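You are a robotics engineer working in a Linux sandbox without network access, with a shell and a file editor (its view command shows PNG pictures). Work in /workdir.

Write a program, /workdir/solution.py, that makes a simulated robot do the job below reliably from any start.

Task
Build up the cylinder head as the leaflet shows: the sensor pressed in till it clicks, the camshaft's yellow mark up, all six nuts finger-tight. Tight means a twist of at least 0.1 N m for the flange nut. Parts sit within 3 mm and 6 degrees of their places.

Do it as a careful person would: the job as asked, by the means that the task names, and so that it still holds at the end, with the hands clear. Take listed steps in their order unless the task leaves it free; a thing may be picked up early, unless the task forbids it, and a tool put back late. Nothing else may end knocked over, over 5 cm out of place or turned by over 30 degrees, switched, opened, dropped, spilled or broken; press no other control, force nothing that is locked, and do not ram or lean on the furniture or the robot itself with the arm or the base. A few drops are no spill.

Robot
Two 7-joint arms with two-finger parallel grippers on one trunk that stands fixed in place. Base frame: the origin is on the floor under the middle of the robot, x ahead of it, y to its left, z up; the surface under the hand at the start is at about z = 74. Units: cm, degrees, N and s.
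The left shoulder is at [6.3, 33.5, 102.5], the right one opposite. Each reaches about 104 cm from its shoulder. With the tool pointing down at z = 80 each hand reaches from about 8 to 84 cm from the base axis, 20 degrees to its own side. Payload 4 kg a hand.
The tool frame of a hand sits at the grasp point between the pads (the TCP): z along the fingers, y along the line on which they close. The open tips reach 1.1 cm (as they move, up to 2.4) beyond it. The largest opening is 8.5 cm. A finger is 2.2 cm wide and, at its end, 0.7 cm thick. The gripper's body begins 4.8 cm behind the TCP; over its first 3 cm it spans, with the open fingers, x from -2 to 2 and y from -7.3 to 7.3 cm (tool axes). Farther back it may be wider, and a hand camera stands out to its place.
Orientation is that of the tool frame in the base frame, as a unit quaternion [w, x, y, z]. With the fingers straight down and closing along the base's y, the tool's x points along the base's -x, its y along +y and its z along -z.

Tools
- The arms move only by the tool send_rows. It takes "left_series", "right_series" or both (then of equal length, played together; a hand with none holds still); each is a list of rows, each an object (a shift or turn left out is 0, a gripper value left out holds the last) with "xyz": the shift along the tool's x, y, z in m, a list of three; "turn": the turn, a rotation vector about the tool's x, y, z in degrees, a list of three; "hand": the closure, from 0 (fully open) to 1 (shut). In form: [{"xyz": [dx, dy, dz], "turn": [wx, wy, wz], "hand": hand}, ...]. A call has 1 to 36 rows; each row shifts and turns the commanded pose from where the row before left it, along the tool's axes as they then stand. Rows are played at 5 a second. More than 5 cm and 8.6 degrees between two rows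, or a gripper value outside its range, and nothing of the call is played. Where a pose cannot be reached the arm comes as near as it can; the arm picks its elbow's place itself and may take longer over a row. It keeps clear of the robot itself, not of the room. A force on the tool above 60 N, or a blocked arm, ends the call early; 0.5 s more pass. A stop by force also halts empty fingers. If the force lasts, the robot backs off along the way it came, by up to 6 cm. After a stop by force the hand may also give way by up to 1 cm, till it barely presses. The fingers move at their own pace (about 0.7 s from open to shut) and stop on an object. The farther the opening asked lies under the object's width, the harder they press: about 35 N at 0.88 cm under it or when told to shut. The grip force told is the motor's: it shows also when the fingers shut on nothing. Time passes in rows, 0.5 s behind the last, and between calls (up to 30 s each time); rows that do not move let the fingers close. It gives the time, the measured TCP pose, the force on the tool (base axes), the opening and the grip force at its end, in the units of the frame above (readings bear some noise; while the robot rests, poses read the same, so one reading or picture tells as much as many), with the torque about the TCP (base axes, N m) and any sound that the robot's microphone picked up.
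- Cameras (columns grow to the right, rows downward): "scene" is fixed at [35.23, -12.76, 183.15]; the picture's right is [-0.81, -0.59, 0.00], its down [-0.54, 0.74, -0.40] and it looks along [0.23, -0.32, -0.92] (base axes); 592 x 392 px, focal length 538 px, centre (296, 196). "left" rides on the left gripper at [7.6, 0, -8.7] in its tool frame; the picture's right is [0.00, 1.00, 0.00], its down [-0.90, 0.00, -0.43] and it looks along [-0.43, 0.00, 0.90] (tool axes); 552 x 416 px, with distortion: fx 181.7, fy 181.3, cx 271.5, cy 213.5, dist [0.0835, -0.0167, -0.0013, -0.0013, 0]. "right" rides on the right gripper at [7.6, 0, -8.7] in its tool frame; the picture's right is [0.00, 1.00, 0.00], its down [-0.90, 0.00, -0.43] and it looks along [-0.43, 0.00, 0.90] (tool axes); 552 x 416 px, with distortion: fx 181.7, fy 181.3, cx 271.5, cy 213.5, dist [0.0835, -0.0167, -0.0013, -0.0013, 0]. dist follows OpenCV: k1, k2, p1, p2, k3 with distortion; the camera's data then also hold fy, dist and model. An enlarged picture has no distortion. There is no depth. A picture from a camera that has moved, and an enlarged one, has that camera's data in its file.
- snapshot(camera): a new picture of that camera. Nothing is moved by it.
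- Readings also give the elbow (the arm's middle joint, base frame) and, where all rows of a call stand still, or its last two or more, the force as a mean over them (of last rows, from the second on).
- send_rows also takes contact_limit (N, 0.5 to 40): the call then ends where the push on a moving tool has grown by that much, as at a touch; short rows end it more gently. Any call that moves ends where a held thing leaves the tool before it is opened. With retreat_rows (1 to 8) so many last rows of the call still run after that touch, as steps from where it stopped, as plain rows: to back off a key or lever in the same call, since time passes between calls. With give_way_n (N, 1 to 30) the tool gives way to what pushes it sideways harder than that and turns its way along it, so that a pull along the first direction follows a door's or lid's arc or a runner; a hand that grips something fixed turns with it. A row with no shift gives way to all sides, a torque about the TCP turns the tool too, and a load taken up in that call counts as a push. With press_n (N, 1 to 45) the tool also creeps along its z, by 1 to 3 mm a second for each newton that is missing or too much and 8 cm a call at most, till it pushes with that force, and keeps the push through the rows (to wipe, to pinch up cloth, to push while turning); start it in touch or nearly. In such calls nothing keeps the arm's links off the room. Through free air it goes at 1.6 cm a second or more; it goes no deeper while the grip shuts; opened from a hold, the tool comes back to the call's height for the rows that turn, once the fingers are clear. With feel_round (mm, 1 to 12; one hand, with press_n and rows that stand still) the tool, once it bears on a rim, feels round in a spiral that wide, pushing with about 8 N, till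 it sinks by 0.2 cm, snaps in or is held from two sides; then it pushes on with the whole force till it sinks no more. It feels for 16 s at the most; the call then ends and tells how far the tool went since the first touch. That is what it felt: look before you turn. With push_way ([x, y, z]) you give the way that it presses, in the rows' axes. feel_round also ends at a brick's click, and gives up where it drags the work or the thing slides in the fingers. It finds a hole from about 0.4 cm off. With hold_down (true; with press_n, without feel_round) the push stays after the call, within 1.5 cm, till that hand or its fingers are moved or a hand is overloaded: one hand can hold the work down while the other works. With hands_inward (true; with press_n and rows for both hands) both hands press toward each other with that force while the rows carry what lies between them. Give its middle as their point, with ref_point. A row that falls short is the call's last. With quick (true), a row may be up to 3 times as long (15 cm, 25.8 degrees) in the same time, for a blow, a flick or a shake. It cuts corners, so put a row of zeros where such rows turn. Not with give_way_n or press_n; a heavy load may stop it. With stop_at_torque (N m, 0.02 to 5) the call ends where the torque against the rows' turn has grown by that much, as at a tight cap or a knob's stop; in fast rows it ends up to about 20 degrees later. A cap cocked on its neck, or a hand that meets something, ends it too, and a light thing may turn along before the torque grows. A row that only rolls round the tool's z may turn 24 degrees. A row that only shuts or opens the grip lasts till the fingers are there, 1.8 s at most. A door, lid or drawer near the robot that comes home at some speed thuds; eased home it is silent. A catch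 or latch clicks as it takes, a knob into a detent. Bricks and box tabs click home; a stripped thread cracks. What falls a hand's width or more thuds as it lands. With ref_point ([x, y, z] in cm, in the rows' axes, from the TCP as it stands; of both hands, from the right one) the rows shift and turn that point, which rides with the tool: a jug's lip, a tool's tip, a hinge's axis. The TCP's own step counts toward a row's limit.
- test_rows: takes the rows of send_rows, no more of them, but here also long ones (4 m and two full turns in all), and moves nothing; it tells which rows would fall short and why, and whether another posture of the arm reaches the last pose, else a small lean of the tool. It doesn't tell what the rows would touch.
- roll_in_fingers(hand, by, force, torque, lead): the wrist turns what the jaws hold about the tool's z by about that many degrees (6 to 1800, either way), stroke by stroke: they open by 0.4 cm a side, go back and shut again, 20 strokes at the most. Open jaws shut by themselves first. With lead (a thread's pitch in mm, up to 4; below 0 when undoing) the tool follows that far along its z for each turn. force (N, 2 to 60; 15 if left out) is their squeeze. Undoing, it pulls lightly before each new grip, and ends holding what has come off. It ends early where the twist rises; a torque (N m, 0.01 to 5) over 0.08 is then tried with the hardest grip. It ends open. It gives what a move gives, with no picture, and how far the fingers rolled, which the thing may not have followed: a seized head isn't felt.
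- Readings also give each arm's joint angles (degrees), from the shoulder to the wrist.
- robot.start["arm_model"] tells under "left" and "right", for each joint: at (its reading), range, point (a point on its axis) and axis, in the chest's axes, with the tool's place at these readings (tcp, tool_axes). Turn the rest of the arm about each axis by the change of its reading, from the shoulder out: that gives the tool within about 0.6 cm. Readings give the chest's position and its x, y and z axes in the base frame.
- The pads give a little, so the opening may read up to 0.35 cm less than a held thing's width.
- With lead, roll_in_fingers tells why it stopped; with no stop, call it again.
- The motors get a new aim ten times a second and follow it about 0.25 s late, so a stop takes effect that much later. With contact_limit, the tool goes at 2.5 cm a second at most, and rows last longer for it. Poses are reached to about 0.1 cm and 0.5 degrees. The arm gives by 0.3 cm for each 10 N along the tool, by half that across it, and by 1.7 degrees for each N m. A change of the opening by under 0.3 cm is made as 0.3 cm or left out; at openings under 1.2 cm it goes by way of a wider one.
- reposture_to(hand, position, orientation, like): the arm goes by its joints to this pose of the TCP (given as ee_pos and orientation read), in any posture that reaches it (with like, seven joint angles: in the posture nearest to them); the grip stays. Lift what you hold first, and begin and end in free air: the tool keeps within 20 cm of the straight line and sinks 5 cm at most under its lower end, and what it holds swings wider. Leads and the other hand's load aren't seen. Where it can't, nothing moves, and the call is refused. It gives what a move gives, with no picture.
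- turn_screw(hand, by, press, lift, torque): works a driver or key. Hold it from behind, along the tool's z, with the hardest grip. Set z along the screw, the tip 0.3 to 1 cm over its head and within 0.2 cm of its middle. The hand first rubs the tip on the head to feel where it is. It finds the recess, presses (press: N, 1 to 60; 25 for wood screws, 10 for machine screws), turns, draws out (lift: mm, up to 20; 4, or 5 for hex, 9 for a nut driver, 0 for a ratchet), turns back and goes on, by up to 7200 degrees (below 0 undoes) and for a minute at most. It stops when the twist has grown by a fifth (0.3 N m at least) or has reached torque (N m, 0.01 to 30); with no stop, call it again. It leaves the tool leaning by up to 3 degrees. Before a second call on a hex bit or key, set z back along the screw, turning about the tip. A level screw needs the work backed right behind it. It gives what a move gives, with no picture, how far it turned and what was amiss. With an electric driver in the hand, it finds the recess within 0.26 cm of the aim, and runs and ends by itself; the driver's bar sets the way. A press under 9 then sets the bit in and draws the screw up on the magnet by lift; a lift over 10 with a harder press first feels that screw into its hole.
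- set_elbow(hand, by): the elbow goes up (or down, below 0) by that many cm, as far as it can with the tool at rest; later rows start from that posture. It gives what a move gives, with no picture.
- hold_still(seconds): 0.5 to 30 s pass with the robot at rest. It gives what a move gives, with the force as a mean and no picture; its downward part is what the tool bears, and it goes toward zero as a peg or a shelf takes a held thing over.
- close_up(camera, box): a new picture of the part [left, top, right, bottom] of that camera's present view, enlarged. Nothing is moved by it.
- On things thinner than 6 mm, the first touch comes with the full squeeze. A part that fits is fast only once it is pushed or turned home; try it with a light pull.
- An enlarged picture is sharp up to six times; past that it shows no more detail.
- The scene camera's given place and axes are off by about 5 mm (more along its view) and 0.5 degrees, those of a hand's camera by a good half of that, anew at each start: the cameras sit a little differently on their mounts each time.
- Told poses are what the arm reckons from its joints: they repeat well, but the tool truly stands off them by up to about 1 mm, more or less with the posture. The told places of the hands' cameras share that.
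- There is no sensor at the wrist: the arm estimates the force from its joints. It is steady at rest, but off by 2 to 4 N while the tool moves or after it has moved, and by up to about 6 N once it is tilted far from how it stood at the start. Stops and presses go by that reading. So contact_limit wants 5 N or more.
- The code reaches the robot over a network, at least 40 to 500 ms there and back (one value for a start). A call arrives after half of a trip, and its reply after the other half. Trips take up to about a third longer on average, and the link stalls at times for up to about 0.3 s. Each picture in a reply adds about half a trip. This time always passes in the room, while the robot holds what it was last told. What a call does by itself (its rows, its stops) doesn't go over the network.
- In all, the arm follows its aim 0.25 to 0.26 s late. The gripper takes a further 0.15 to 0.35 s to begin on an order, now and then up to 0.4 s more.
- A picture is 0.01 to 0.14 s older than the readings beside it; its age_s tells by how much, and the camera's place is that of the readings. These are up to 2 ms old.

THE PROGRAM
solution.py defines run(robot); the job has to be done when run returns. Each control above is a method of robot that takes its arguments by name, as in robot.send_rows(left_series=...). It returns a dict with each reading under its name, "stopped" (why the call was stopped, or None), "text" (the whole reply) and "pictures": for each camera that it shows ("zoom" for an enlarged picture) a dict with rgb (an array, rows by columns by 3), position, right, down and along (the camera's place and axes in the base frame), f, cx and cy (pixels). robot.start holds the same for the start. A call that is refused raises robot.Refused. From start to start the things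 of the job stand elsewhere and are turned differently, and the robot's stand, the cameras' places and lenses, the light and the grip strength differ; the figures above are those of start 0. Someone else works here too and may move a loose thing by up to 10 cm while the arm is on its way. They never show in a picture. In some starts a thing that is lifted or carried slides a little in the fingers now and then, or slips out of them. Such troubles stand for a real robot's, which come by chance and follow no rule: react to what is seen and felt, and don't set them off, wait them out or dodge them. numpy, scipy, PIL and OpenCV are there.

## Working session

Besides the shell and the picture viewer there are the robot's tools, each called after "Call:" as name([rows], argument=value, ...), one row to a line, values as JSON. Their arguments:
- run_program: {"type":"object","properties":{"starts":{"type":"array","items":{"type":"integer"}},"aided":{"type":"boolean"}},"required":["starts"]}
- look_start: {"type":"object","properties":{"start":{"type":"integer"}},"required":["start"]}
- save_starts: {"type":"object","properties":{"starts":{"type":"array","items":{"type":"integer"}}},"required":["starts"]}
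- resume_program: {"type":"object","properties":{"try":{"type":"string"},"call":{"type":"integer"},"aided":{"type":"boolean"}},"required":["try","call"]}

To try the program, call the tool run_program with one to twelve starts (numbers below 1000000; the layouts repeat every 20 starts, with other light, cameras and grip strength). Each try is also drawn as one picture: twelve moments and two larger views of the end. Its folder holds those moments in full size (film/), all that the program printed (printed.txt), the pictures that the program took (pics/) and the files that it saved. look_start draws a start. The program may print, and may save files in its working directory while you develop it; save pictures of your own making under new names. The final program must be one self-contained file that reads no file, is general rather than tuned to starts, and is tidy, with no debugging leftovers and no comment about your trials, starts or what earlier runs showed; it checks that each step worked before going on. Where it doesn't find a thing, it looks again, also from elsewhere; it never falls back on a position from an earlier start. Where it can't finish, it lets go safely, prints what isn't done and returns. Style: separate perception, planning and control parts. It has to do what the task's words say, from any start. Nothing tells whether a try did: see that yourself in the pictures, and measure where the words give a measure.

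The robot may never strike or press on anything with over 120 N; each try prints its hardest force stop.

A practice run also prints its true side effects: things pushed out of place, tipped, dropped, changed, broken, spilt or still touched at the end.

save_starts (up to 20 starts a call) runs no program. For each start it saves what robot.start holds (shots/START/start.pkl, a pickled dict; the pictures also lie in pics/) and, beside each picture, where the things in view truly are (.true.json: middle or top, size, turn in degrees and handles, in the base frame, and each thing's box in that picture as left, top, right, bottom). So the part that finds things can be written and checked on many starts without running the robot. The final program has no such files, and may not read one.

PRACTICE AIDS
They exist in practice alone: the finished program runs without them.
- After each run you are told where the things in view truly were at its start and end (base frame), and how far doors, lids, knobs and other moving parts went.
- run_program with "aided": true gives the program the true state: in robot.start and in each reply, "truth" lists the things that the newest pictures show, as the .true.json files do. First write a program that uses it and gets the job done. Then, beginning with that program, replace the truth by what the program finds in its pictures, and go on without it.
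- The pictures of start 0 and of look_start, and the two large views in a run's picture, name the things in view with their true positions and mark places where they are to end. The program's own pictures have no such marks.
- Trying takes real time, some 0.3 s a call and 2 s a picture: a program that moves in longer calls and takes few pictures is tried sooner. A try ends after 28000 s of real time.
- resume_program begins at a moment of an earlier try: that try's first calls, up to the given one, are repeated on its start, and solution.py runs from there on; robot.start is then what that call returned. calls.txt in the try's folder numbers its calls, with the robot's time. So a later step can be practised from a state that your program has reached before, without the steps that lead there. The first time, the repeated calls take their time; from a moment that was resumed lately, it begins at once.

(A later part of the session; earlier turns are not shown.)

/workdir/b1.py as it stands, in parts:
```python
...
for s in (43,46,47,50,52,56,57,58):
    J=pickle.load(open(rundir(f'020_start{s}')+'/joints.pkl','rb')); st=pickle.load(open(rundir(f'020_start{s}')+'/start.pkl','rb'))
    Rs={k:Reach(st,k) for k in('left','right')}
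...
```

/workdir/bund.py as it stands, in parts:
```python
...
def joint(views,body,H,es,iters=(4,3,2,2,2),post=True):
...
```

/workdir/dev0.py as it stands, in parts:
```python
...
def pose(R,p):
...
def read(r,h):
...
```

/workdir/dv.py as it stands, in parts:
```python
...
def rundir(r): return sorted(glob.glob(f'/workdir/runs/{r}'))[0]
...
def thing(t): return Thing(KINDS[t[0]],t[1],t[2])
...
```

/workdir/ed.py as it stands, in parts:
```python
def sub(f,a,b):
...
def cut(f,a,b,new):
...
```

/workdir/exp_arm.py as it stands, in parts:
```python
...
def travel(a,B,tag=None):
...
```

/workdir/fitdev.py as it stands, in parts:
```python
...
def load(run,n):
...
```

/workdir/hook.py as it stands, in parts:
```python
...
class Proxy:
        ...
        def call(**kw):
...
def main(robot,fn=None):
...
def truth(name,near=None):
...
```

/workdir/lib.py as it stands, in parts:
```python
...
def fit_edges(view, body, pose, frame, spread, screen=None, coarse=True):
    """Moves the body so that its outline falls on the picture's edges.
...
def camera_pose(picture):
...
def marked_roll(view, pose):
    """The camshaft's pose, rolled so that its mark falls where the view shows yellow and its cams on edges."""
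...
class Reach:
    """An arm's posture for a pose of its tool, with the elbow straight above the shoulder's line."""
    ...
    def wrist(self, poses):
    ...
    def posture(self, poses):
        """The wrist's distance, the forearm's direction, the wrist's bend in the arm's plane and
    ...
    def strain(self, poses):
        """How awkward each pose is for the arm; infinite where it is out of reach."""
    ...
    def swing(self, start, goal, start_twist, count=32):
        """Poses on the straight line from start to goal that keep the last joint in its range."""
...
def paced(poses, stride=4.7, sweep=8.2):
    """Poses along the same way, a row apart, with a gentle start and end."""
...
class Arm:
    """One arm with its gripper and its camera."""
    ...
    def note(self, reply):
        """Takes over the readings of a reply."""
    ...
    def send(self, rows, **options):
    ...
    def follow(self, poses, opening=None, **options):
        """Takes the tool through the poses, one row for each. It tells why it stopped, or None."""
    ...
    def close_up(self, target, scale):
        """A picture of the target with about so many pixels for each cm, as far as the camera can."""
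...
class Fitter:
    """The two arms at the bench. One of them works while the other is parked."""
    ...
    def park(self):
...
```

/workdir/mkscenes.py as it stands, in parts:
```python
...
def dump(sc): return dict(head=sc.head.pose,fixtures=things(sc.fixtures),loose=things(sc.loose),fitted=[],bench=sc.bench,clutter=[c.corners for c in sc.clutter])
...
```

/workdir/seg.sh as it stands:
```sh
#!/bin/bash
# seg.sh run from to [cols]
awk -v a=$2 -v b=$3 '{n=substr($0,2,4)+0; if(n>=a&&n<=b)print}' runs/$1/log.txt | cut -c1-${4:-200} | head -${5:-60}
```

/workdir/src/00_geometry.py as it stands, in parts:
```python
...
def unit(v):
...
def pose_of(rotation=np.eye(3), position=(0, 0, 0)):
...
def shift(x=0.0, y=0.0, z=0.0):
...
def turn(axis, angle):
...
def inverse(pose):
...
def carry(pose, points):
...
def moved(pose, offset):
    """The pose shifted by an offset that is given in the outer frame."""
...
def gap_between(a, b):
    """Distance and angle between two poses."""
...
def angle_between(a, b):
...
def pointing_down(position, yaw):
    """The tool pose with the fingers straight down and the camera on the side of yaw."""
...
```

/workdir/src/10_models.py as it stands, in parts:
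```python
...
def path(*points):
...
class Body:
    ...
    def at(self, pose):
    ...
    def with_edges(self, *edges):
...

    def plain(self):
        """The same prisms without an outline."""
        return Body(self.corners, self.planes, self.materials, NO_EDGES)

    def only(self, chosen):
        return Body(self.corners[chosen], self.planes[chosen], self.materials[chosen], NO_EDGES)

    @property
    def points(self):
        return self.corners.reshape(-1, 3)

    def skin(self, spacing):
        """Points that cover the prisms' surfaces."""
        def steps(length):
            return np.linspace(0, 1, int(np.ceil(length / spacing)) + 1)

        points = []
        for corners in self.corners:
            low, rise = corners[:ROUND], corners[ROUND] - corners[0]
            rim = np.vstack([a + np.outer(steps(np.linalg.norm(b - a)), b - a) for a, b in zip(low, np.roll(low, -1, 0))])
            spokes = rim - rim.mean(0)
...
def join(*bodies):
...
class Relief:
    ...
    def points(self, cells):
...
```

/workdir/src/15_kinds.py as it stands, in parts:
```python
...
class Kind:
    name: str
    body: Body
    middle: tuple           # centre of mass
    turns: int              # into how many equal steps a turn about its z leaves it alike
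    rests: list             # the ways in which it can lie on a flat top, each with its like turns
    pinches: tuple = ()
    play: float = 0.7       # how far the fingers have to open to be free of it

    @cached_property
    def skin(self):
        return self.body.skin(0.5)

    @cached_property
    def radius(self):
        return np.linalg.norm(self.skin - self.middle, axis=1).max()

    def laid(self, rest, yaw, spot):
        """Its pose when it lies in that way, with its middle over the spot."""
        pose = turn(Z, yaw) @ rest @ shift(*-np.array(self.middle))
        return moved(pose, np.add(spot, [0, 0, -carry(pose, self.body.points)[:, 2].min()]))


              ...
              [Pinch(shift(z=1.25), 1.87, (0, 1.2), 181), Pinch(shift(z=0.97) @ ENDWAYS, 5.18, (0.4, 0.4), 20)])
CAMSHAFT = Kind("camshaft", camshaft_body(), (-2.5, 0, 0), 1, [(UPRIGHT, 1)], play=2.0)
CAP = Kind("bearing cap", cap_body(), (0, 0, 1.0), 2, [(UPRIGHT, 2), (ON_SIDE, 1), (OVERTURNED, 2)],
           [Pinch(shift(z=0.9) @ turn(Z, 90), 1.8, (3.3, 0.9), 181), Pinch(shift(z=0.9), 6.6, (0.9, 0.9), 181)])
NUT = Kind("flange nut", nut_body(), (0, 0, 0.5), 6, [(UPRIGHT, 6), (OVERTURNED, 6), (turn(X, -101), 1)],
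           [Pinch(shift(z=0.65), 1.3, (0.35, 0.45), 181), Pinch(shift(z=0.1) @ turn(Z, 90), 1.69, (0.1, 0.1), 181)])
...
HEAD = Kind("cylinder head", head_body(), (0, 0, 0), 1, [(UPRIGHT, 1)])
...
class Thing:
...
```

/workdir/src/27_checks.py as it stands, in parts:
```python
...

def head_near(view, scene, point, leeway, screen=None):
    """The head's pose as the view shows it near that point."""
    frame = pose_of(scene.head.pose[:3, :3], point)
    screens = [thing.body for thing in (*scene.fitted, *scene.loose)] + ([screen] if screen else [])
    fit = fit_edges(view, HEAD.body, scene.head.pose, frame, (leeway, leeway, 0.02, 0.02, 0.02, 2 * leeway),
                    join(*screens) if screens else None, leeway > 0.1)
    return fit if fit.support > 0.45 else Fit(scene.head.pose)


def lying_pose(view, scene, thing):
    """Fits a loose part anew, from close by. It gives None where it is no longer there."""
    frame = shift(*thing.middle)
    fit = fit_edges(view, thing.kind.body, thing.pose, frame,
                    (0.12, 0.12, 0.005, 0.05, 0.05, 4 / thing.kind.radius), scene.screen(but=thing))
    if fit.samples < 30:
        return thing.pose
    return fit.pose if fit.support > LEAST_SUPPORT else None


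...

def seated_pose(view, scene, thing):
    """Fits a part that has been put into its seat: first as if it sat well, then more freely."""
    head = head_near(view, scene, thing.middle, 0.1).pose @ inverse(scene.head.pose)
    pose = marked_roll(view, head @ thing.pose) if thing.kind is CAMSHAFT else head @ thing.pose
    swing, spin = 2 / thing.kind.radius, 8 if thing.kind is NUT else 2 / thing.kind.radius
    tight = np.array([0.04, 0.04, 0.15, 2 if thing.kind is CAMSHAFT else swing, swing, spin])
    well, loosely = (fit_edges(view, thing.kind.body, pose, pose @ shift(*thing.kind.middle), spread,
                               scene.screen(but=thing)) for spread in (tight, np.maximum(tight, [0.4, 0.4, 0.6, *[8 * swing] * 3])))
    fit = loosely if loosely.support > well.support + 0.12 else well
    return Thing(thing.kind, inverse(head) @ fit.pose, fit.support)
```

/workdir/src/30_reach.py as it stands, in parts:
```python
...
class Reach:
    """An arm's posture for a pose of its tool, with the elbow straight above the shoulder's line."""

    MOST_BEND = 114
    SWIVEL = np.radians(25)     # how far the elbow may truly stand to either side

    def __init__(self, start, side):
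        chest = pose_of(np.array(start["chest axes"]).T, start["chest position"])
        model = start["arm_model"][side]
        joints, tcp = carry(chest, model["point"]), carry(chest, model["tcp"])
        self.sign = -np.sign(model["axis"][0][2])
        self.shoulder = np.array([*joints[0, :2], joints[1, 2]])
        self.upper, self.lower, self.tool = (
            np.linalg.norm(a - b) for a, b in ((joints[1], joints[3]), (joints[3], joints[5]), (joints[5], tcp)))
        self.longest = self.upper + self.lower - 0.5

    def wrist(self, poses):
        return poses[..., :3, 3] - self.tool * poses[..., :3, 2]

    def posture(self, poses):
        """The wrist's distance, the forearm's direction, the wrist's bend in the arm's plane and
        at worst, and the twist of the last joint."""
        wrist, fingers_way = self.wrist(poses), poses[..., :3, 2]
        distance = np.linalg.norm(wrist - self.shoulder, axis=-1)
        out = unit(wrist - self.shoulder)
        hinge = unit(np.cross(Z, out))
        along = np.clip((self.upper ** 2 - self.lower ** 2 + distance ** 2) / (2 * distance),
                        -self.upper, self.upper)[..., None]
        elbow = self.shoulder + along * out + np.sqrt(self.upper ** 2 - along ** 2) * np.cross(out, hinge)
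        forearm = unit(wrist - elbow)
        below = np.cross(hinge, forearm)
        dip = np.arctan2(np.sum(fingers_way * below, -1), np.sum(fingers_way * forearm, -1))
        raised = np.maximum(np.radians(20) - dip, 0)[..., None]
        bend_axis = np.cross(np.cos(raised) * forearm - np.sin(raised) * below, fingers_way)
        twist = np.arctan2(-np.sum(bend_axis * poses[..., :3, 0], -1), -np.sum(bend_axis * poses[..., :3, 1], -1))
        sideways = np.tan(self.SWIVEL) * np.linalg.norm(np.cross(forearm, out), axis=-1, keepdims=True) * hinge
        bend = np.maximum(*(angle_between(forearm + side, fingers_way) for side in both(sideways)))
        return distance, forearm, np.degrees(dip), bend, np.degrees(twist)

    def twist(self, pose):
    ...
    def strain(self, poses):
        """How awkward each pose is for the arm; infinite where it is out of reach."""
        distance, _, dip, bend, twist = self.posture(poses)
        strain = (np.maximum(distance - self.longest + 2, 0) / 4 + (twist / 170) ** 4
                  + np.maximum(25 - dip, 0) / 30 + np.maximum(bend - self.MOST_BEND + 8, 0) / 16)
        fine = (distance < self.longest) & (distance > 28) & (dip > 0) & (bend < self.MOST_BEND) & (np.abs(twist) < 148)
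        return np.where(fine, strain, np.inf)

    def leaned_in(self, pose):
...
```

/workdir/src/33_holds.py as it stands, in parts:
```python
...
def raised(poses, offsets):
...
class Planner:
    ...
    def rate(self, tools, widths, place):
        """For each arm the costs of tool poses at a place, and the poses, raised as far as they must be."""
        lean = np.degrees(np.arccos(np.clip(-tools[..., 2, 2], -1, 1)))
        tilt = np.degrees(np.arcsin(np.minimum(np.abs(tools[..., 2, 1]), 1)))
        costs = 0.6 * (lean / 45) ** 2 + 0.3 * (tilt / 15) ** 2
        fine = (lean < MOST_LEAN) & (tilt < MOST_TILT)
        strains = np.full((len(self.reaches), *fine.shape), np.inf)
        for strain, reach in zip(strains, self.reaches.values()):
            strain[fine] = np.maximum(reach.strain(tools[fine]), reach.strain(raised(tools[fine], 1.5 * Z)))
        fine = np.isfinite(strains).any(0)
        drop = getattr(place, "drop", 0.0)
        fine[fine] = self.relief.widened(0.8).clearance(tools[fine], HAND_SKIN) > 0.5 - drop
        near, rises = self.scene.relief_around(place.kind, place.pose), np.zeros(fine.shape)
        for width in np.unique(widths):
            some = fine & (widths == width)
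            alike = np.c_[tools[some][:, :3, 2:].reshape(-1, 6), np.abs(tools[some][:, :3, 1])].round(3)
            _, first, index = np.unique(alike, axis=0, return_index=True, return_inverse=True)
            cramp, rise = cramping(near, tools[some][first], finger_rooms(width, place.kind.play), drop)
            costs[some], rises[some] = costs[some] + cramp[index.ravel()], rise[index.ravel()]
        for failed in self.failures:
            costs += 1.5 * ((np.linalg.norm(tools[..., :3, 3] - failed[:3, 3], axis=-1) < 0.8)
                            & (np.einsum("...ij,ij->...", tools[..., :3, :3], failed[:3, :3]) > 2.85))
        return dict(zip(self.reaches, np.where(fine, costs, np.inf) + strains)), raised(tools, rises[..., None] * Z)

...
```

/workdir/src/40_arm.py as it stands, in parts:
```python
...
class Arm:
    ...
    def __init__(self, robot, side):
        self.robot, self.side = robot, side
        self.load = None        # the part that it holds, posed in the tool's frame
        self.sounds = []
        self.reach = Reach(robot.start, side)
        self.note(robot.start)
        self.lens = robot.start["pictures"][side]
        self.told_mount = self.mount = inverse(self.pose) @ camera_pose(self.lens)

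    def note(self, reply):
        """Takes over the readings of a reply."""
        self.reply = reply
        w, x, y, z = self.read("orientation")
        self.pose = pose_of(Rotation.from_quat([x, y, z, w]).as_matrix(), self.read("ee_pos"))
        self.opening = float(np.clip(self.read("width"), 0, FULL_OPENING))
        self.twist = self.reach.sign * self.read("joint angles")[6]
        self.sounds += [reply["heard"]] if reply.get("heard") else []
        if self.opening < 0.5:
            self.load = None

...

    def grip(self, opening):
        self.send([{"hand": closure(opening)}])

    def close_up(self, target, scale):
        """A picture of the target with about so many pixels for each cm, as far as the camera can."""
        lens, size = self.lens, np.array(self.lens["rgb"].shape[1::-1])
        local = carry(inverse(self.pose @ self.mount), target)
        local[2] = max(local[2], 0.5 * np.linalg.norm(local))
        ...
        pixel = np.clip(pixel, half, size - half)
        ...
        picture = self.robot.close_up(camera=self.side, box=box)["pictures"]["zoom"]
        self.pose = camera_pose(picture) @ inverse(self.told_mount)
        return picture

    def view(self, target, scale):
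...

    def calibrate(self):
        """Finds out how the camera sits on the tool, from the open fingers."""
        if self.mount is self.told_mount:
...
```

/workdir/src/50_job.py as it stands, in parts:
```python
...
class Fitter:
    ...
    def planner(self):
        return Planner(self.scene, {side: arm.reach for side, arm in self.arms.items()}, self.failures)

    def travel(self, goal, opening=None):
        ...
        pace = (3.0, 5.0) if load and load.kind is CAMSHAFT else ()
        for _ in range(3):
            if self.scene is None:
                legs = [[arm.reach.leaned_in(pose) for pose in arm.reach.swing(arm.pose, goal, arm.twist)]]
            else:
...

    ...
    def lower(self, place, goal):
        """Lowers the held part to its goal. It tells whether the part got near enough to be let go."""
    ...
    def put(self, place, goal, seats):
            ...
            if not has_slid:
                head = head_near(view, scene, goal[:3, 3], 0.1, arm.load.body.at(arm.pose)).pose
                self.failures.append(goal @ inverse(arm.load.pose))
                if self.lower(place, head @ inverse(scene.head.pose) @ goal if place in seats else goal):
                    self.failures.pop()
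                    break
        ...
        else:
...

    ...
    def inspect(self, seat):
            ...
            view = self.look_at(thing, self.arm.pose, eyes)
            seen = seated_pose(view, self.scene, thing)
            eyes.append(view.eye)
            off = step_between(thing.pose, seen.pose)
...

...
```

```bash
cd /workdir; cat > solution.py <<'E'
import sys; sys.path.insert(0,'/workdir'); import hook
from hook import *
def swivel(a):
    R=a.reach; out=unit(R.wrist(a.pose)-R.shoulder); hinge=unit(np.cross(Z,out)); e=np.array(a.read('elbow'))-R.shoulder
    return round(float(np.degrees(np.arctan2(e@hinge,e@np.cross(out,hinge)))))
def exp(robot):
    f=Fitter(robot); rng=np.random.default_rng(0); out=[]
    for f.arm in f.arms.values(): f.park()
    a=f.arms['right']; f.arm=a
    for p,yaw in (((62,-20,104),10),((50,0,104),30)):
        f.travel(pointing_down(np.array(p,float),yaw)); print(a.read('joint angles'),swivel(a),a.read('elbow')); t=a.reply['t']; P=a.pose
        r=a.call(robot.set_elbow,hand='right',by=25); print(' elbow',r,a.read('joint angles'),swivel(a),a.read('elbow'),'dt',round(a.reply['t']-t,1),np.round(gap_between(P,a.pose),2))
    print(a.reply['text'][:600])
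    while len(out)<500:
        p=np.array([rng.uniform(8,55),rng.uniform(-10,70),rng.uniform(77,98)])
        g=moved(turn(Z,rng.uniform(0,360))@turn(Y,180-rng.uniform(0,45))@turn(Z,rng.uniform(0,360)),p)
        if not np.isfinite(a.reach.strain(g)): continue
        L=[a.pose,*a.reach.swing(a.pose,g,a.twist,4)[1:]]
        if max(np.linalg.norm(a.reach.wrist(q)-a.reach.shoulder) for q in L)>a.reach.longest: continue
        rows=[dict(xyz=(s[:3]/100).tolist(),turn=s[3:].tolist()) for s in map(step_between,L,L[1:])]
        try: r=robot.r.test_rows(right_series=rows); out.append((g,r['text']))
        except robot.Refused as e: out.append((g,'REF '+str(e)))
    pickle.dump(dict(out=out,left=(f.arms['left'].pose,f.arms['left'].read('elbow'))),open('probe.pkl','wb'))
    for g,t in out[:4]: print(g[:3,3].round(),t[:300])
def run(robot): hook.main(robot,exp)
E
```

```text
(no output)
```

Call:
run_program(starts=[56])

```text
start 56: the program ran to its end; ended at 68 s after 506 calls; force stops 0; side effects: none; picture: runs/023_start56/film.png
truly, at the start (base frame, cm): lash adjuster middle [47.3, 72.1, 75.8], turned 131.0 degrees; roller follower middle [28.8, 89.6, 74.9], turned 97.0 degrees; lash adjuster middle [44.7, 70.4, 75.8], turned 111.0 degrees; roller follower middle [12.1, 82.5, 74.9], turned 19.0 degrees; lash adjuster middle [22.3, 54.7, 75.8], turned 131.0 degrees; roller follower middle [15.5, 69.4, 75.8], turned 86.0 degrees; lash adjuster middle [34.3, 49.0, 76.6], turned -34.0 degrees; roller follower middle [26.5, 59.2, 75.5], turned 82.0 degrees; camshaft middle [64.1, 36.7, 78.1], turned -141.0 degrees; bearing cap middle [38.9, 37.9, 74.9], turned 137.0 degrees; bearing cap middle [58.2, 63.3, 74.9], turned -83.0 degrees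; bearing cap middle [76.0, 19.2, 74.9], turned -109.0 degrees; flange nut middle [52.8, 22.7, 74.6], turned 32.0 degrees; flange nut middle [78.3, 46.9, 74.6], turned 35.0 degrees; flange nut middle [77.7, 24.9, 74.6], turned 104.0 degrees; flange nut middle [66.0, 26.7, 74.6], turned -20.0 degrees
truly, at the end (base frame, cm): lash adjuster middle [47.3, 72.1, 75.8], turned 131.0 degrees; roller follower middle [28.8, 89.6, 74.9], turned 97.0 degrees; lash adjuster middle [44.7, 70.4, 75.8], turned 111.0 degrees; roller follower middle [12.1, 82.5, 74.9], turned 19.0 degrees; lash adjuster middle [22.3, 54.7, 75.8], turned 131.0 degrees; roller follower middle [15.5, 69.4, 75.8], turned 86.0 degrees; lash adjuster middle [34.3, 49.0, 76.6], turned -34.0 degrees; roller follower middle [26.5, 59.2, 75.5], turned 82.0 degrees; camshaft middle [64.1, 36.7, 78.1], turned -141.0 degrees; bearing cap middle [38.9, 37.9, 74.9], turned 137.0 degrees; bearing cap middle [58.2, 63.3, 74.9], turned -83.0 degrees; bearing cap middle [76.0, 19.2, 74.9], turned -109.0 degrees; flange nut middle [52.8, 22.7, 74.6], turned 32.0 degrees; flange nut middle [78.3, 46.9, 74.6], turned 35.0 degrees; flange nut middle [77.7, 24.9, 74.6], turned 104.0 degrees; flange nut middle [66.0, 26.7, 74.6], turned -20.0 degrees
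[21.5, 38.3, 19.3, 53.9, -11.9, 89.3, 4.3] 12 [30.6, -23.89, 135.38]
 elbow None [21.5, 38.2, 19.3, 53.9, -11.9, 89.2, 4.2] 12 [30.6, -23.89, 135.38] dt 0.9 [0.01 0.16]
[43.9, 34.6, 14.4, 59.8, -7.9, 86.7, -1.5] 8 [23.7, -16.71, 137.01]
 elbow None [43.9, 34.6, 14.3, 59.9, -7.9, 86.7, -1.5] 8 [23.7, -16.71, 137.01] dt 0.9 [0.04 0.11]
t: 18.4
left_ee_pos: [20.0, 61.04, 111.45]
left_orientation: [0.001, 0.854, 0.52, 0.0]
left_ft_force: [0.6, -0.4, 1.4]
left_ft_torque: [0.19, 0.22, 0.0]
left_width: 8.52
left_gripper_force: 0.1
left_joint angles: [-19.4, -1.4, 43.7, 95.0, 0.9, 86.2, 0.5]
left_elbow: [5.2, 33.49, 144.61]
right_ee_pos: [50.04, 0.02, 104.0]
right_orientation: [0.002, 0.966, 0.259, -0.002]
right_ft_force: [0.2, -0.6, -0.6]
right_ft_torque: [0.25, -0.01, -0.02]
right_width: 8.52
right_gripper_force: 0.0
right_joint angles: [43.9, 34.6, 14.3, 59.9, -7.9, 86.7, -1.5]
right_elbow: [23.7, -16.71, 137.01]
right hand out
[38. 12. 78.] every row is in reach
[48. -7. 92.] every row is in reach
[22. 24. 78.] every row is in reach
[37. 21. 98.] every row is in reach
```

```bash
cd /workdir; export OMP_NUM_THREADS=1 OPENBLAS_NUM_THREADS=1; cat > b4.py <<'E'
from dv import *
import re
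from collections import Counter
np.set_printoptions(suppress=True,linewidth=200,precision=1)
d=rundir('023_start56'); D=pickle.load(open(d+'/probe.pkl','rb')); st=pickle.load(open(d+'/start.pkl','rb')); R=Reach(st,'right'); L=Reach(st,'left')
print(Counter(re.sub(r'[-\d.]+','#',t)[:110] for g,t in D['out']).most_common(12))
def segd(p,a,b):
    t=np.clip((p-a)@(b-a)/((b-a)@(b-a)),0,1); return np.linalg.norm(p-a-t[...,None]*(b-a),axis=-1)
P,el=D['left']; el=np.array(el); wl=L.wrist(P)
rows=[]
for g,t in D['out']:
    w=R.wrist(g); fo=R.posture(g)[1]; e=w-R.lower*fo
    pts=np.vstack([np.linspace(g[:3,3],w,12),np.linspace(w,e,8),carry(g,[8,0,-12])[None]])
    ds=[segd(pts,L.shoulder-30*Z,L.shoulder).min(),segd(pts,L.shoulder,el).min(),segd(pts,el,wl).min(),segd(pts,wl,P[:3,3]).min()]
    rows.append([min(ds),*ds,'other arm' in t,t!='every row is in reach',*g[:3,3]])
rows=np.array(rows); rows=rows[np.argsort(rows[:,0])]
print(rows[rows[:,6]>0][-25:]); 
for lo in range(0,40,2):
    m=(rows[:,0]>=lo)&(rows[:,0]<lo+2); print(lo,m.sum(),rows[m,5].sum(),rows[m,6].sum())
E
python3 b4.py | cut -c1-900 | head -60
```

```text
[('every row is in reach', 447), ('right hand would fall short: row # (row #: the arm would meet the other arm; short by # cm and # degrees; no c', 29), ("right hand would fall short: row # (row #: the arm would meet the robot's body; short by # cm and # degrees; n", 20), ('right hand would fall short: row #, # (row #: the arm would meet the other arm; short by # cm and # degrees; n', 4)]
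[[ 5.2  5.2 12.1 36.4 31.   0.   1.  10.9 34.7 77.4]
 [ 6.1  6.1  6.3 36.4 38.8  0.   1.  10.6  7.4 78.2]
 [ 6.5  6.8  6.5 29.3 34.6  1.   1.  17.1 26.5 92.1]
 [ 6.7  9.   6.7 28.7 32.6  1.   1.   8.6 24.2 95.7]
 [ 6.9  7.8  6.9 24.4 24.9  1.   1.  10.3 42.5 97.3]
 [ 6.9  6.9  7.5 28.4 31.2  1.   1.  18.5 25.1 88.6]
 [ 6.9 10.5  6.9 18.6 26.8  1.   1.  16.5 27.6 97.8]
 [ 7.4  7.4 10.5 38.6 32.3  0.   1.  13.1 35.1 80.9]
 [ 7.9  8.9  7.9 30.9 24.8  0.   1.  18.8 45.6 91.6]
 [ 8.3  8.3 12.  32.3 27.4  0.   1.  13.8 30.  86.8]
 [ 8.6  8.8  8.6 30.3 36.2  0.   1.  12.7 25.9 83.5]
 [ 8.7  8.7  8.7 26.2 37.1  1.   1.  10.  25.3 89.2]
 [ 8.7  8.7  9.3 23.2 40.4  1.   1.   8.9 24.8 96.4]
 [ 8.8  8.8  8.9 30.1 29.9  0.   1.  14.2 38.1 85.7]
 [ 9.3  9.3  9.4 22.6 37.5  1.   1.  10.3 24.8 93.7]
 [ 9.5 10.   9.5 29.3 35.3  0.   1.  12.7 24.4 85.5]
 [ 9.6  9.6 10.5 35.3 25.1  0.   1.  14.  42.6 80.7]
 [ 9.9  9.9 10.6 34.1 37.3  1.   1.   8.5 19.2 78.7]
 [10.1 10.1 10.6 31.9 24.2  0.   1.  13.8 39.3 82.7]
 [10.3 10.3 13.3 34.  23.3  0.   1.  16.2 31.7 81.6]
 [11.8 11.8 12.2 35.2 31.2  1.   1.  19.7 33.1 89.5]
 [13.  13.9 13.  36.9 44.3  0.   1.  11.8 15.7 97.5]
 [18.5 18.5 18.7 40.  37.6  0.   1.  14.7  5.5 77.3]
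 [23.8 23.9 23.8 41.5 53.   0.   1.  11.8  3.3 91.8]
 [35.2 35.2 35.6 47.4 67.1  0.   1.   8.7 -2.3 88.6]]
0 7 7.0 7.0
2 14 10.0 14.0
4 8 6.0 8.0
6 9 5.0 8.0
8 13 4.0 9.0
10 13 1.0 3.0
12 14 0.0 1.0
14 21 0.0 0.0
16 22 0.0 0.0
18 30 0.0 1.0
20 19 0.0 0.0
22 27 0.0 1.0
24 12 0.0 0.0
26 20 0.0 0.0
28 18 0.0 0.0
30 15 0.0 0.0
32 28 0.0 0.0
34 26 0.0 1.0
36 27 0.0 0.0
38 25 0.0 0.0
```

```bash
cd /workdir; cat > solution.py <<'E'
import sys; sys.path.insert(0,'/workdir'); import hook
from hook import *
def exp(robot):
    now=robot.start; robot.start=pickle.load(open('/workdir/runs/020_start58/start.pkl','rb'))
    a=Arm(robot,'right'); a.note(now)
    def show(tag,r): print(tag,(r or '')[:70],a.read('ee_pos'),a.read('joint angles'),'F',a.read('ft_force'),a.read('ft_torque'),'t',a.reply['t'],[k for k in a.reply if 'reach' in k or 'limit' in k or 'motor' in k])
    show('start',None); P=a.pose
    show('slow',a.follow(paced([P,moved(P,2*Z)],0.3))); print(a.reply['text'][-500:])
    a.close_up(a.pose[:3,3],10); print(truth('camshaft'))
    show('still',a.send([{}]*5))
    show('elbow',a.call(robot.set_elbow,hand='right',by=10))
    show('back',a.follow(paced([a.pose,moved(P,[-2,-1,0.3])],0.3)))
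    show('up',a.follow(paced([a.pose,moved(P,[-2,-1,3])],0.5)))
    a.close_up(a.pose[:3,3],10); print(truth('camshaft'))
def run(robot): hook.main(robot,exp)
E
```

```text
(no output)
```

Call:
resume_program(try="020_start58", call=223, aided=true)

```text
start 58: the program ran to its end; ended at 458 s after 7 calls; force stops 0; side effects: ch cam is still touched; picture: runs/024_start58/film.png
truly, at the start (base frame, cm): lash adjuster middle [73.3, 25.3, 75.8], turned 10.0 degrees; roller follower middle [75.8, 35.3, 74.9], turned -93.0 degrees; lash adjuster middle [54.2, 3.0, 75.8], turned -52.0 degrees; roller follower middle [51.7, 21.4, 74.9], turned -149.0 degrees; lash adjuster middle [87.9, 21.1, 75.8], turned -2.0 degrees; roller follower middle [55.5, 10.1, 74.9], turned -7.0 degrees; lash adjuster middle [58.9, 23.7, 76.7], turned 29.0 degrees; roller follower middle [54.2, 38.7, 74.9], turned -5.0 degrees; camshaft middle [82.8, -4.0, 76.2], turned 89.0 degrees; bearing cap middle [58.3, -55.1, 74.9], turned 61.0 degrees; bearing cap middle [74.8, -40.1, 74.9], turned -140.0 degrees; bearing cap middle [59.4, -34.3, 74.9], turned 55.0 degrees; flange nut middle [77.2, -18.2, 74.6], turned 13.0 degrees; flange nut middle [62.5, -41.3, 74.6], turned 65.0 degrees; flange nut middle [53.4, -42.7, 74.6], turned 114.0 degrees; flange nut middle [78.5, -32.9, 74.6], turned 124.0 degrees
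truly, at the end (base frame, cm): lash adjuster middle [63.8, -10.5, 80.8], turned 11.0 degrees; roller follower middle [66.0, 0.0, 83.1], turned -90.0 degrees; lash adjuster middle [63.8, 0.0, 80.8], turned -12.0 degrees; roller follower middle [66.0, -7.0, 83.1], turned -90.0 degrees; lash adjuster middle [63.8, -7.0, 80.8], turned 33.0 degrees; roller follower middle [66.0, -10.5, 83.1], turned -90.0 degrees; lash adjuster middle [63.8, 3.5, 80.8], turned 75.0 degrees; roller follower middle [66.0, 3.5, 83.1], turned -90.0 degrees; camshaft middle [80.8, -5.0, 79.0], turned 89.0 degrees; bearing cap middle [58.3, -55.1, 74.9], turned 61.0 degrees; bearing cap middle [74.8, -40.1, 74.9], turned -140.0 degrees; bearing cap middle [59.4, -34.3, 74.9], turned 55.0 degrees; flange nut middle [77.2, -18.2, 74.6], turned 13.0 degrees; flange nut middle [62.5, -41.3, 74.6], turned 65.0 degrees; flange nut middle [53.4, -42.7, 74.6], turned 114.0 degrees; flange nut middle [78.5, -32.9, 74.6], turned 124.0 degrees
start  [82.37, -7.83, 77.75] [24.3, 76.0, 9.0, 24.7, 3.5, 63.6, -114.7] F [-0.4, 0.7, 3.9] [-0.13, -0.06, -0.03] t 446.0 []
slow  [81.97, -8.01, 77.86] [24.1, 76.4, 8.9, 23.0, 3.3, 66.0, -114.2] F [-0.2, 1.0, -4.5] [-0.15, 0.1, -0.09] t 448.6 []
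_elbow: [-8.9, 49.02, 138.5]
right_ee_pos: [81.97, -8.01, 77.86]
right_orientation: [0.079, -0.696, 0.699, -0.142]
right_ft_force: [-0.2, 1.0, -4.5]
right_ft_torque: [-0.15, 0.1, -0.09]
right_width: 1.85
right_gripper_force: 29.0
right_joint angles: [24.1, 76.4, 8.9, 23.0, 3.3, 66.0, -114.2]
right_elbow: [43.6, -16.81, 112.31]
right joints allow a turn about the tool's z of: [60.0, -300.0]
chest position: [0.02, -0.0, 102.48]
chest axes: [[1.0, 0.0, -0.0002], [0.0, 1.0, 0.0], [0.0002, 0.0, 1.0]]
[{'centre': [82.4, -4.2, 76.4], 'yaw': 89.0, 'tilt': 9, 'foot_top_z': [71.5, 81.2]}]
still  [81.99, -7.97, 78.01] [24.3, 76.4, 9.1, 22.7, 3.5, 66.4, -114.3] F [0.3, 0.5, -4.2] [-0.3, 0.31, 0.08] t 450.6 []
elbow  [81.99, -8.01, 77.99] [24.2, 76.4, 9.1, 22.8, 3.5, 66.4, -114.3] F [-0.4, -0.2, -4.2] [-0.2, 0.1, 0.11] t 451.6 ['right hand out of reach, approached as far as the arm can']
back  [80.83, -8.57, 79.82] [24.9, 68.7, 9.0, 38.0, 3.7, 56.3, -115.0] F [-1.2, 1.3, -6.1] [-0.42, -0.04, 0.14] t 455.1 []
up  [80.32, -8.84, 80.44] [24.5, 68.3, 7.6, 37.4, 5.2, 58.5, -115.1] F [0.2, -0.1, -5.1] [-0.18, 0.29, 0.24] t 457.6 []
[{'centre': [80.8, -5.0, 79.0], 'yaw': 89.0, 'tilt': 9, 'foot_top_z': [74.3, 83.7]}]
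```

```bash
cd /workdir
python3 - <<'E'
from ed import *
# --- reach: moment limit, keep-out, swivel
sub('30_reach.py','''    SWIVEL = np.radians(25)     # how far the elbow may truly stand to either side

    def __init__(self, start, side):
''','''    SWIVEL = 25                 # how far the elbow may truly stand to either side
    MOST_MOMENT = 342           # kg cm, that the shoulder can lift

    def __init__(self, start, side):
        self.payload = 0.0
''')
sub('30_reach.py','''    def wrist(self, poses):
        return poses[..., :3, 3] - self.tool * poses[..., :3, 2]
''','''    def laden(self, mass):
        reach = copy(self)
        reach.payload = mass
        return reach

    def wrist(self, poses):
        return poses[..., :3, 3] - self.tool * poses[..., :3, 2]

    def swivel(self, pose, elbow):
        """By what angle the elbow stands aside from its highest place."""
        out = self.wrist(pose) - self.shoulder
        return angle_between(np.cross(out, Z), np.cross(out, elbow - self.shoulder))

    def off_body(self, points):
        """How far the points are from the upright plane between the two shoulders."""
        return np.hypot(points[..., 0] - self.shoulder[0], np.maximum(np.abs(points[..., 1]) - abs(self.shoulder[1]), 0))
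''')
sub('30_reach.py','''        """The wrist's distance, the forearm's direction, the wrist's bend in the arm's plane and
        at worst, and the twist of the last joint."""''','''        """The wrist's distance (more, where the load is too heavy for it), the forearm's direction,
        the wrist's bend in the arm's plane and at worst, and the twist of the last joint."""''')
sub('30_reach.py','''np.tan(self.SWIVEL) *''','''np.tan(np.radians(self.SWIVEL)) *''')
sub('30_reach.py','''        return distance, forearm, np.degrees(dip), bend, np.degrees(twist)
''','''        moment = sum(mass * np.linalg.norm((point - self.shoulder)[..., :2], axis=-1)
                     for mass, point in ((1.98, elbow), (1.99, wrist), (1 + self.payload, poses[..., :3, 3])))
        distance = np.maximum(distance, self.longest + (moment - self.MOST_MOMENT) / 3.2)
        return distance, forearm, np.degrees(dip), bend, np.degrees(twist)
''')
sub('30_reach.py','''(np.abs(twist) < 148)
''','''(np.abs(twist) < 148)
        fine &= np.minimum(self.off_body(poses[..., :3, 3]), self.off_body(self.wrist(poses))) > 16
''')
sub('15_kinds.py','''    play: float = 0.7       # how far the fingers have to open to be free of it
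''','''    play: float = 0.7       # how far the fingers have to open to be free of it
    mass: float = 0.0       # kg, where it matters
''')
sub('15_kinds.py','play=2.0)','play=2.0, mass=0.7)')
sub('33_holds.py','''            strain[fine] = np.maximum(reach.strain(tools[fine]), reach.strain(raised(tools[fine], 1.5 * Z)))
''','''            strain[fine] = np.max([reach.laden(place.kind.mass).strain(raised(tools[fine], rise * Z)) for rise in (0, 1.5)], 0)
''')
# --- arm
sub('40_arm.py','''        self.reach = Reach(robot.start, side)
''','''        self.bare_reach = Reach(robot.start, side)
        self.offset = np.zeros(3)       # how far the tool truly stands off its readings
''')
sub('40_arm.py','''    def note(self, reply):
''','''    @property
    def reach(self):
        return self.bare_reach.laden(self.load.kind.mass if self.load else 0.0)

    def note(self, reply):
''')
sub('40_arm.py','''self.read("ee_pos"))''','''self.offset + self.read("ee_pos"))''')
sub('40_arm.py','''        self.pose = camera_pose(picture) @ inverse(self.told_mount)
''','''        self.pose = moved(camera_pose(picture) @ inverse(self.told_mount), self.offset)
''')
sub('40_arm.py','''    def grip(self, opening):
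''','''    def raise_elbow(self):
        """Brings the elbow back up where it has wandered far to one side."""
        if self.reach.swivel(self.pose, self.read("elbow")) > self.reach.SWIVEL + 5:
            self.call(self.robot.set_elbow, hand=self.side, by=25)

    def grip(self, opening):
''')
sub('40_arm.py','''    def calibrate(self):
''','''    def correct(self, view, error):
        """Takes into account that the arm's last view shows all things that far off their places."""
        self.offset -= error
        self.pose, view.pose, view.screen = moved(self.pose, -error), moved(view.pose, -error), view.screen.at(shift(*-error))

    def calibrate(self):
''')
# --- checks
cut('27_checks.py','def head_near','def lying_pose','''def head_near(view, scene, point, leeway, screen=None):
    """The head's pose as the view shows it near that point."""
    frame = pose_of(scene.head.pose[:3, :3], point)
    screens = [thing.body for thing in (*scene.fitted, *scene.loose)] + ([screen] if screen else [])
    return fit_edges(view, HEAD.body, scene.head.pose, frame, (leeway, leeway, 0.03, 0.02, 0.02, 2 * leeway),
                     join(*screens) if screens else None, leeway > 0.1)


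def view_error(view, scene, point, screen=None):
    """How far off its place the view shows the head near that point."""
    fit = head_near(view, scene, point, 0.1, screen)
    if fit.support < 0.7:
        fit = max(fit, head_near(view, scene, point, 0.2, screen), key=lambda fit: fit.support)
    return (carry(fit.pose @ inverse(scene.head.pose), point) - point) * (fit.support > FAIR_SUPPORT)


''')
cut('27_checks.py','def seated_pose',None,'''def seated_pose(view, scene, thing):
    """Fits a part that has been put into its seat: first as if it sat well, then more freely."""
    kind, screen = thing.kind, scene.screen(but=thing)
    body = kind.body.outlined_above(0.05) if kind is CAP else kind.body     # no seam shows between it and its tower
    pose = marked_roll(view, thing.pose) if kind is CAMSHAFT else thing.pose
    swing = 2 / kind.radius
    tight = np.array([0.04, 0.04, 0.15, 2 if kind is CAMSHAFT else swing, swing, 8 if kind is NUT else swing])
    well, loosely = (fit_edges(view, body, pose, pose @ shift(*kind.middle), spread, screen)
                     for spread in (tight, np.maximum(tight, [0.4, 0.4, 0.6, *[8 * swing] * 3])))
    fit = loosely if loosely.support > well.support + 0.12 else well
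    return Thing(kind, fit.pose, fit.support)
''')
sub('10_models.py','''    def only(self, chosen):
''','''    def outlined_above(self, height):
        return self.plain().with_edges(self.outline[self.outline[:, 2] > height])

    def only(self, chosen):
''')
# --- job
sub('50_job.py','''        for _ in range(3):
            if self.scene is None:''','''        for _ in range(3):
            arm.raise_elbow()
            if self.scene is None:''')
sub('50_job.py','''                head = head_near(view, scene, goal[:3, 3], 0.1, arm.load.body.at(arm.pose)).pose
                self.failures.append(goal @ inverse(arm.load.pose))
                if self.lower(place, head @ inverse(scene.head.pose) @ goal if place in seats else goal):
''','''                if place in seats:
                    arm.correct(view, view_error(view, scene, goal[:3, 3], arm.load.body.at(arm.pose)))
                self.failures.append(goal @ inverse(arm.load.pose))
                if self.lower(place, goal):
''')
sub('50_job.py','''            seen = seated_pose(view, self.scene, thing)
''','''            self.arm.correct(view, view_error(view, self.scene, thing.middle))
            seen = seated_pose(view, self.scene, thing)
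''')
sub('50_job.py','{side: arm.reach for side, arm in self.arms.items()}','{side: arm.bare_reach for side, arm in self.arms.items()}')
E
head -24 src/00_geometry.py
```

```text
"""Builds up a cylinder head: lash adjusters, roller followers, sensor, camshaft, caps, nuts.

Units are cm, degrees, N and s. Poses are 4 x 4 matrices.
The file has five parts: geometry, models, perception, planning and control.
"""
from collections import Counter
from dataclasses import dataclass
from functools import cached_property, lru_cache
from itertools import product

import cv2
import numpy as np
from scipy import fft
from scipy.spatial.transform import Rotation

# ======================================================================================
# Geometry
# ======================================================================================

X, Y, Z = np.eye(3)


def unit(v):
    v = np.asarray(v, float)
```

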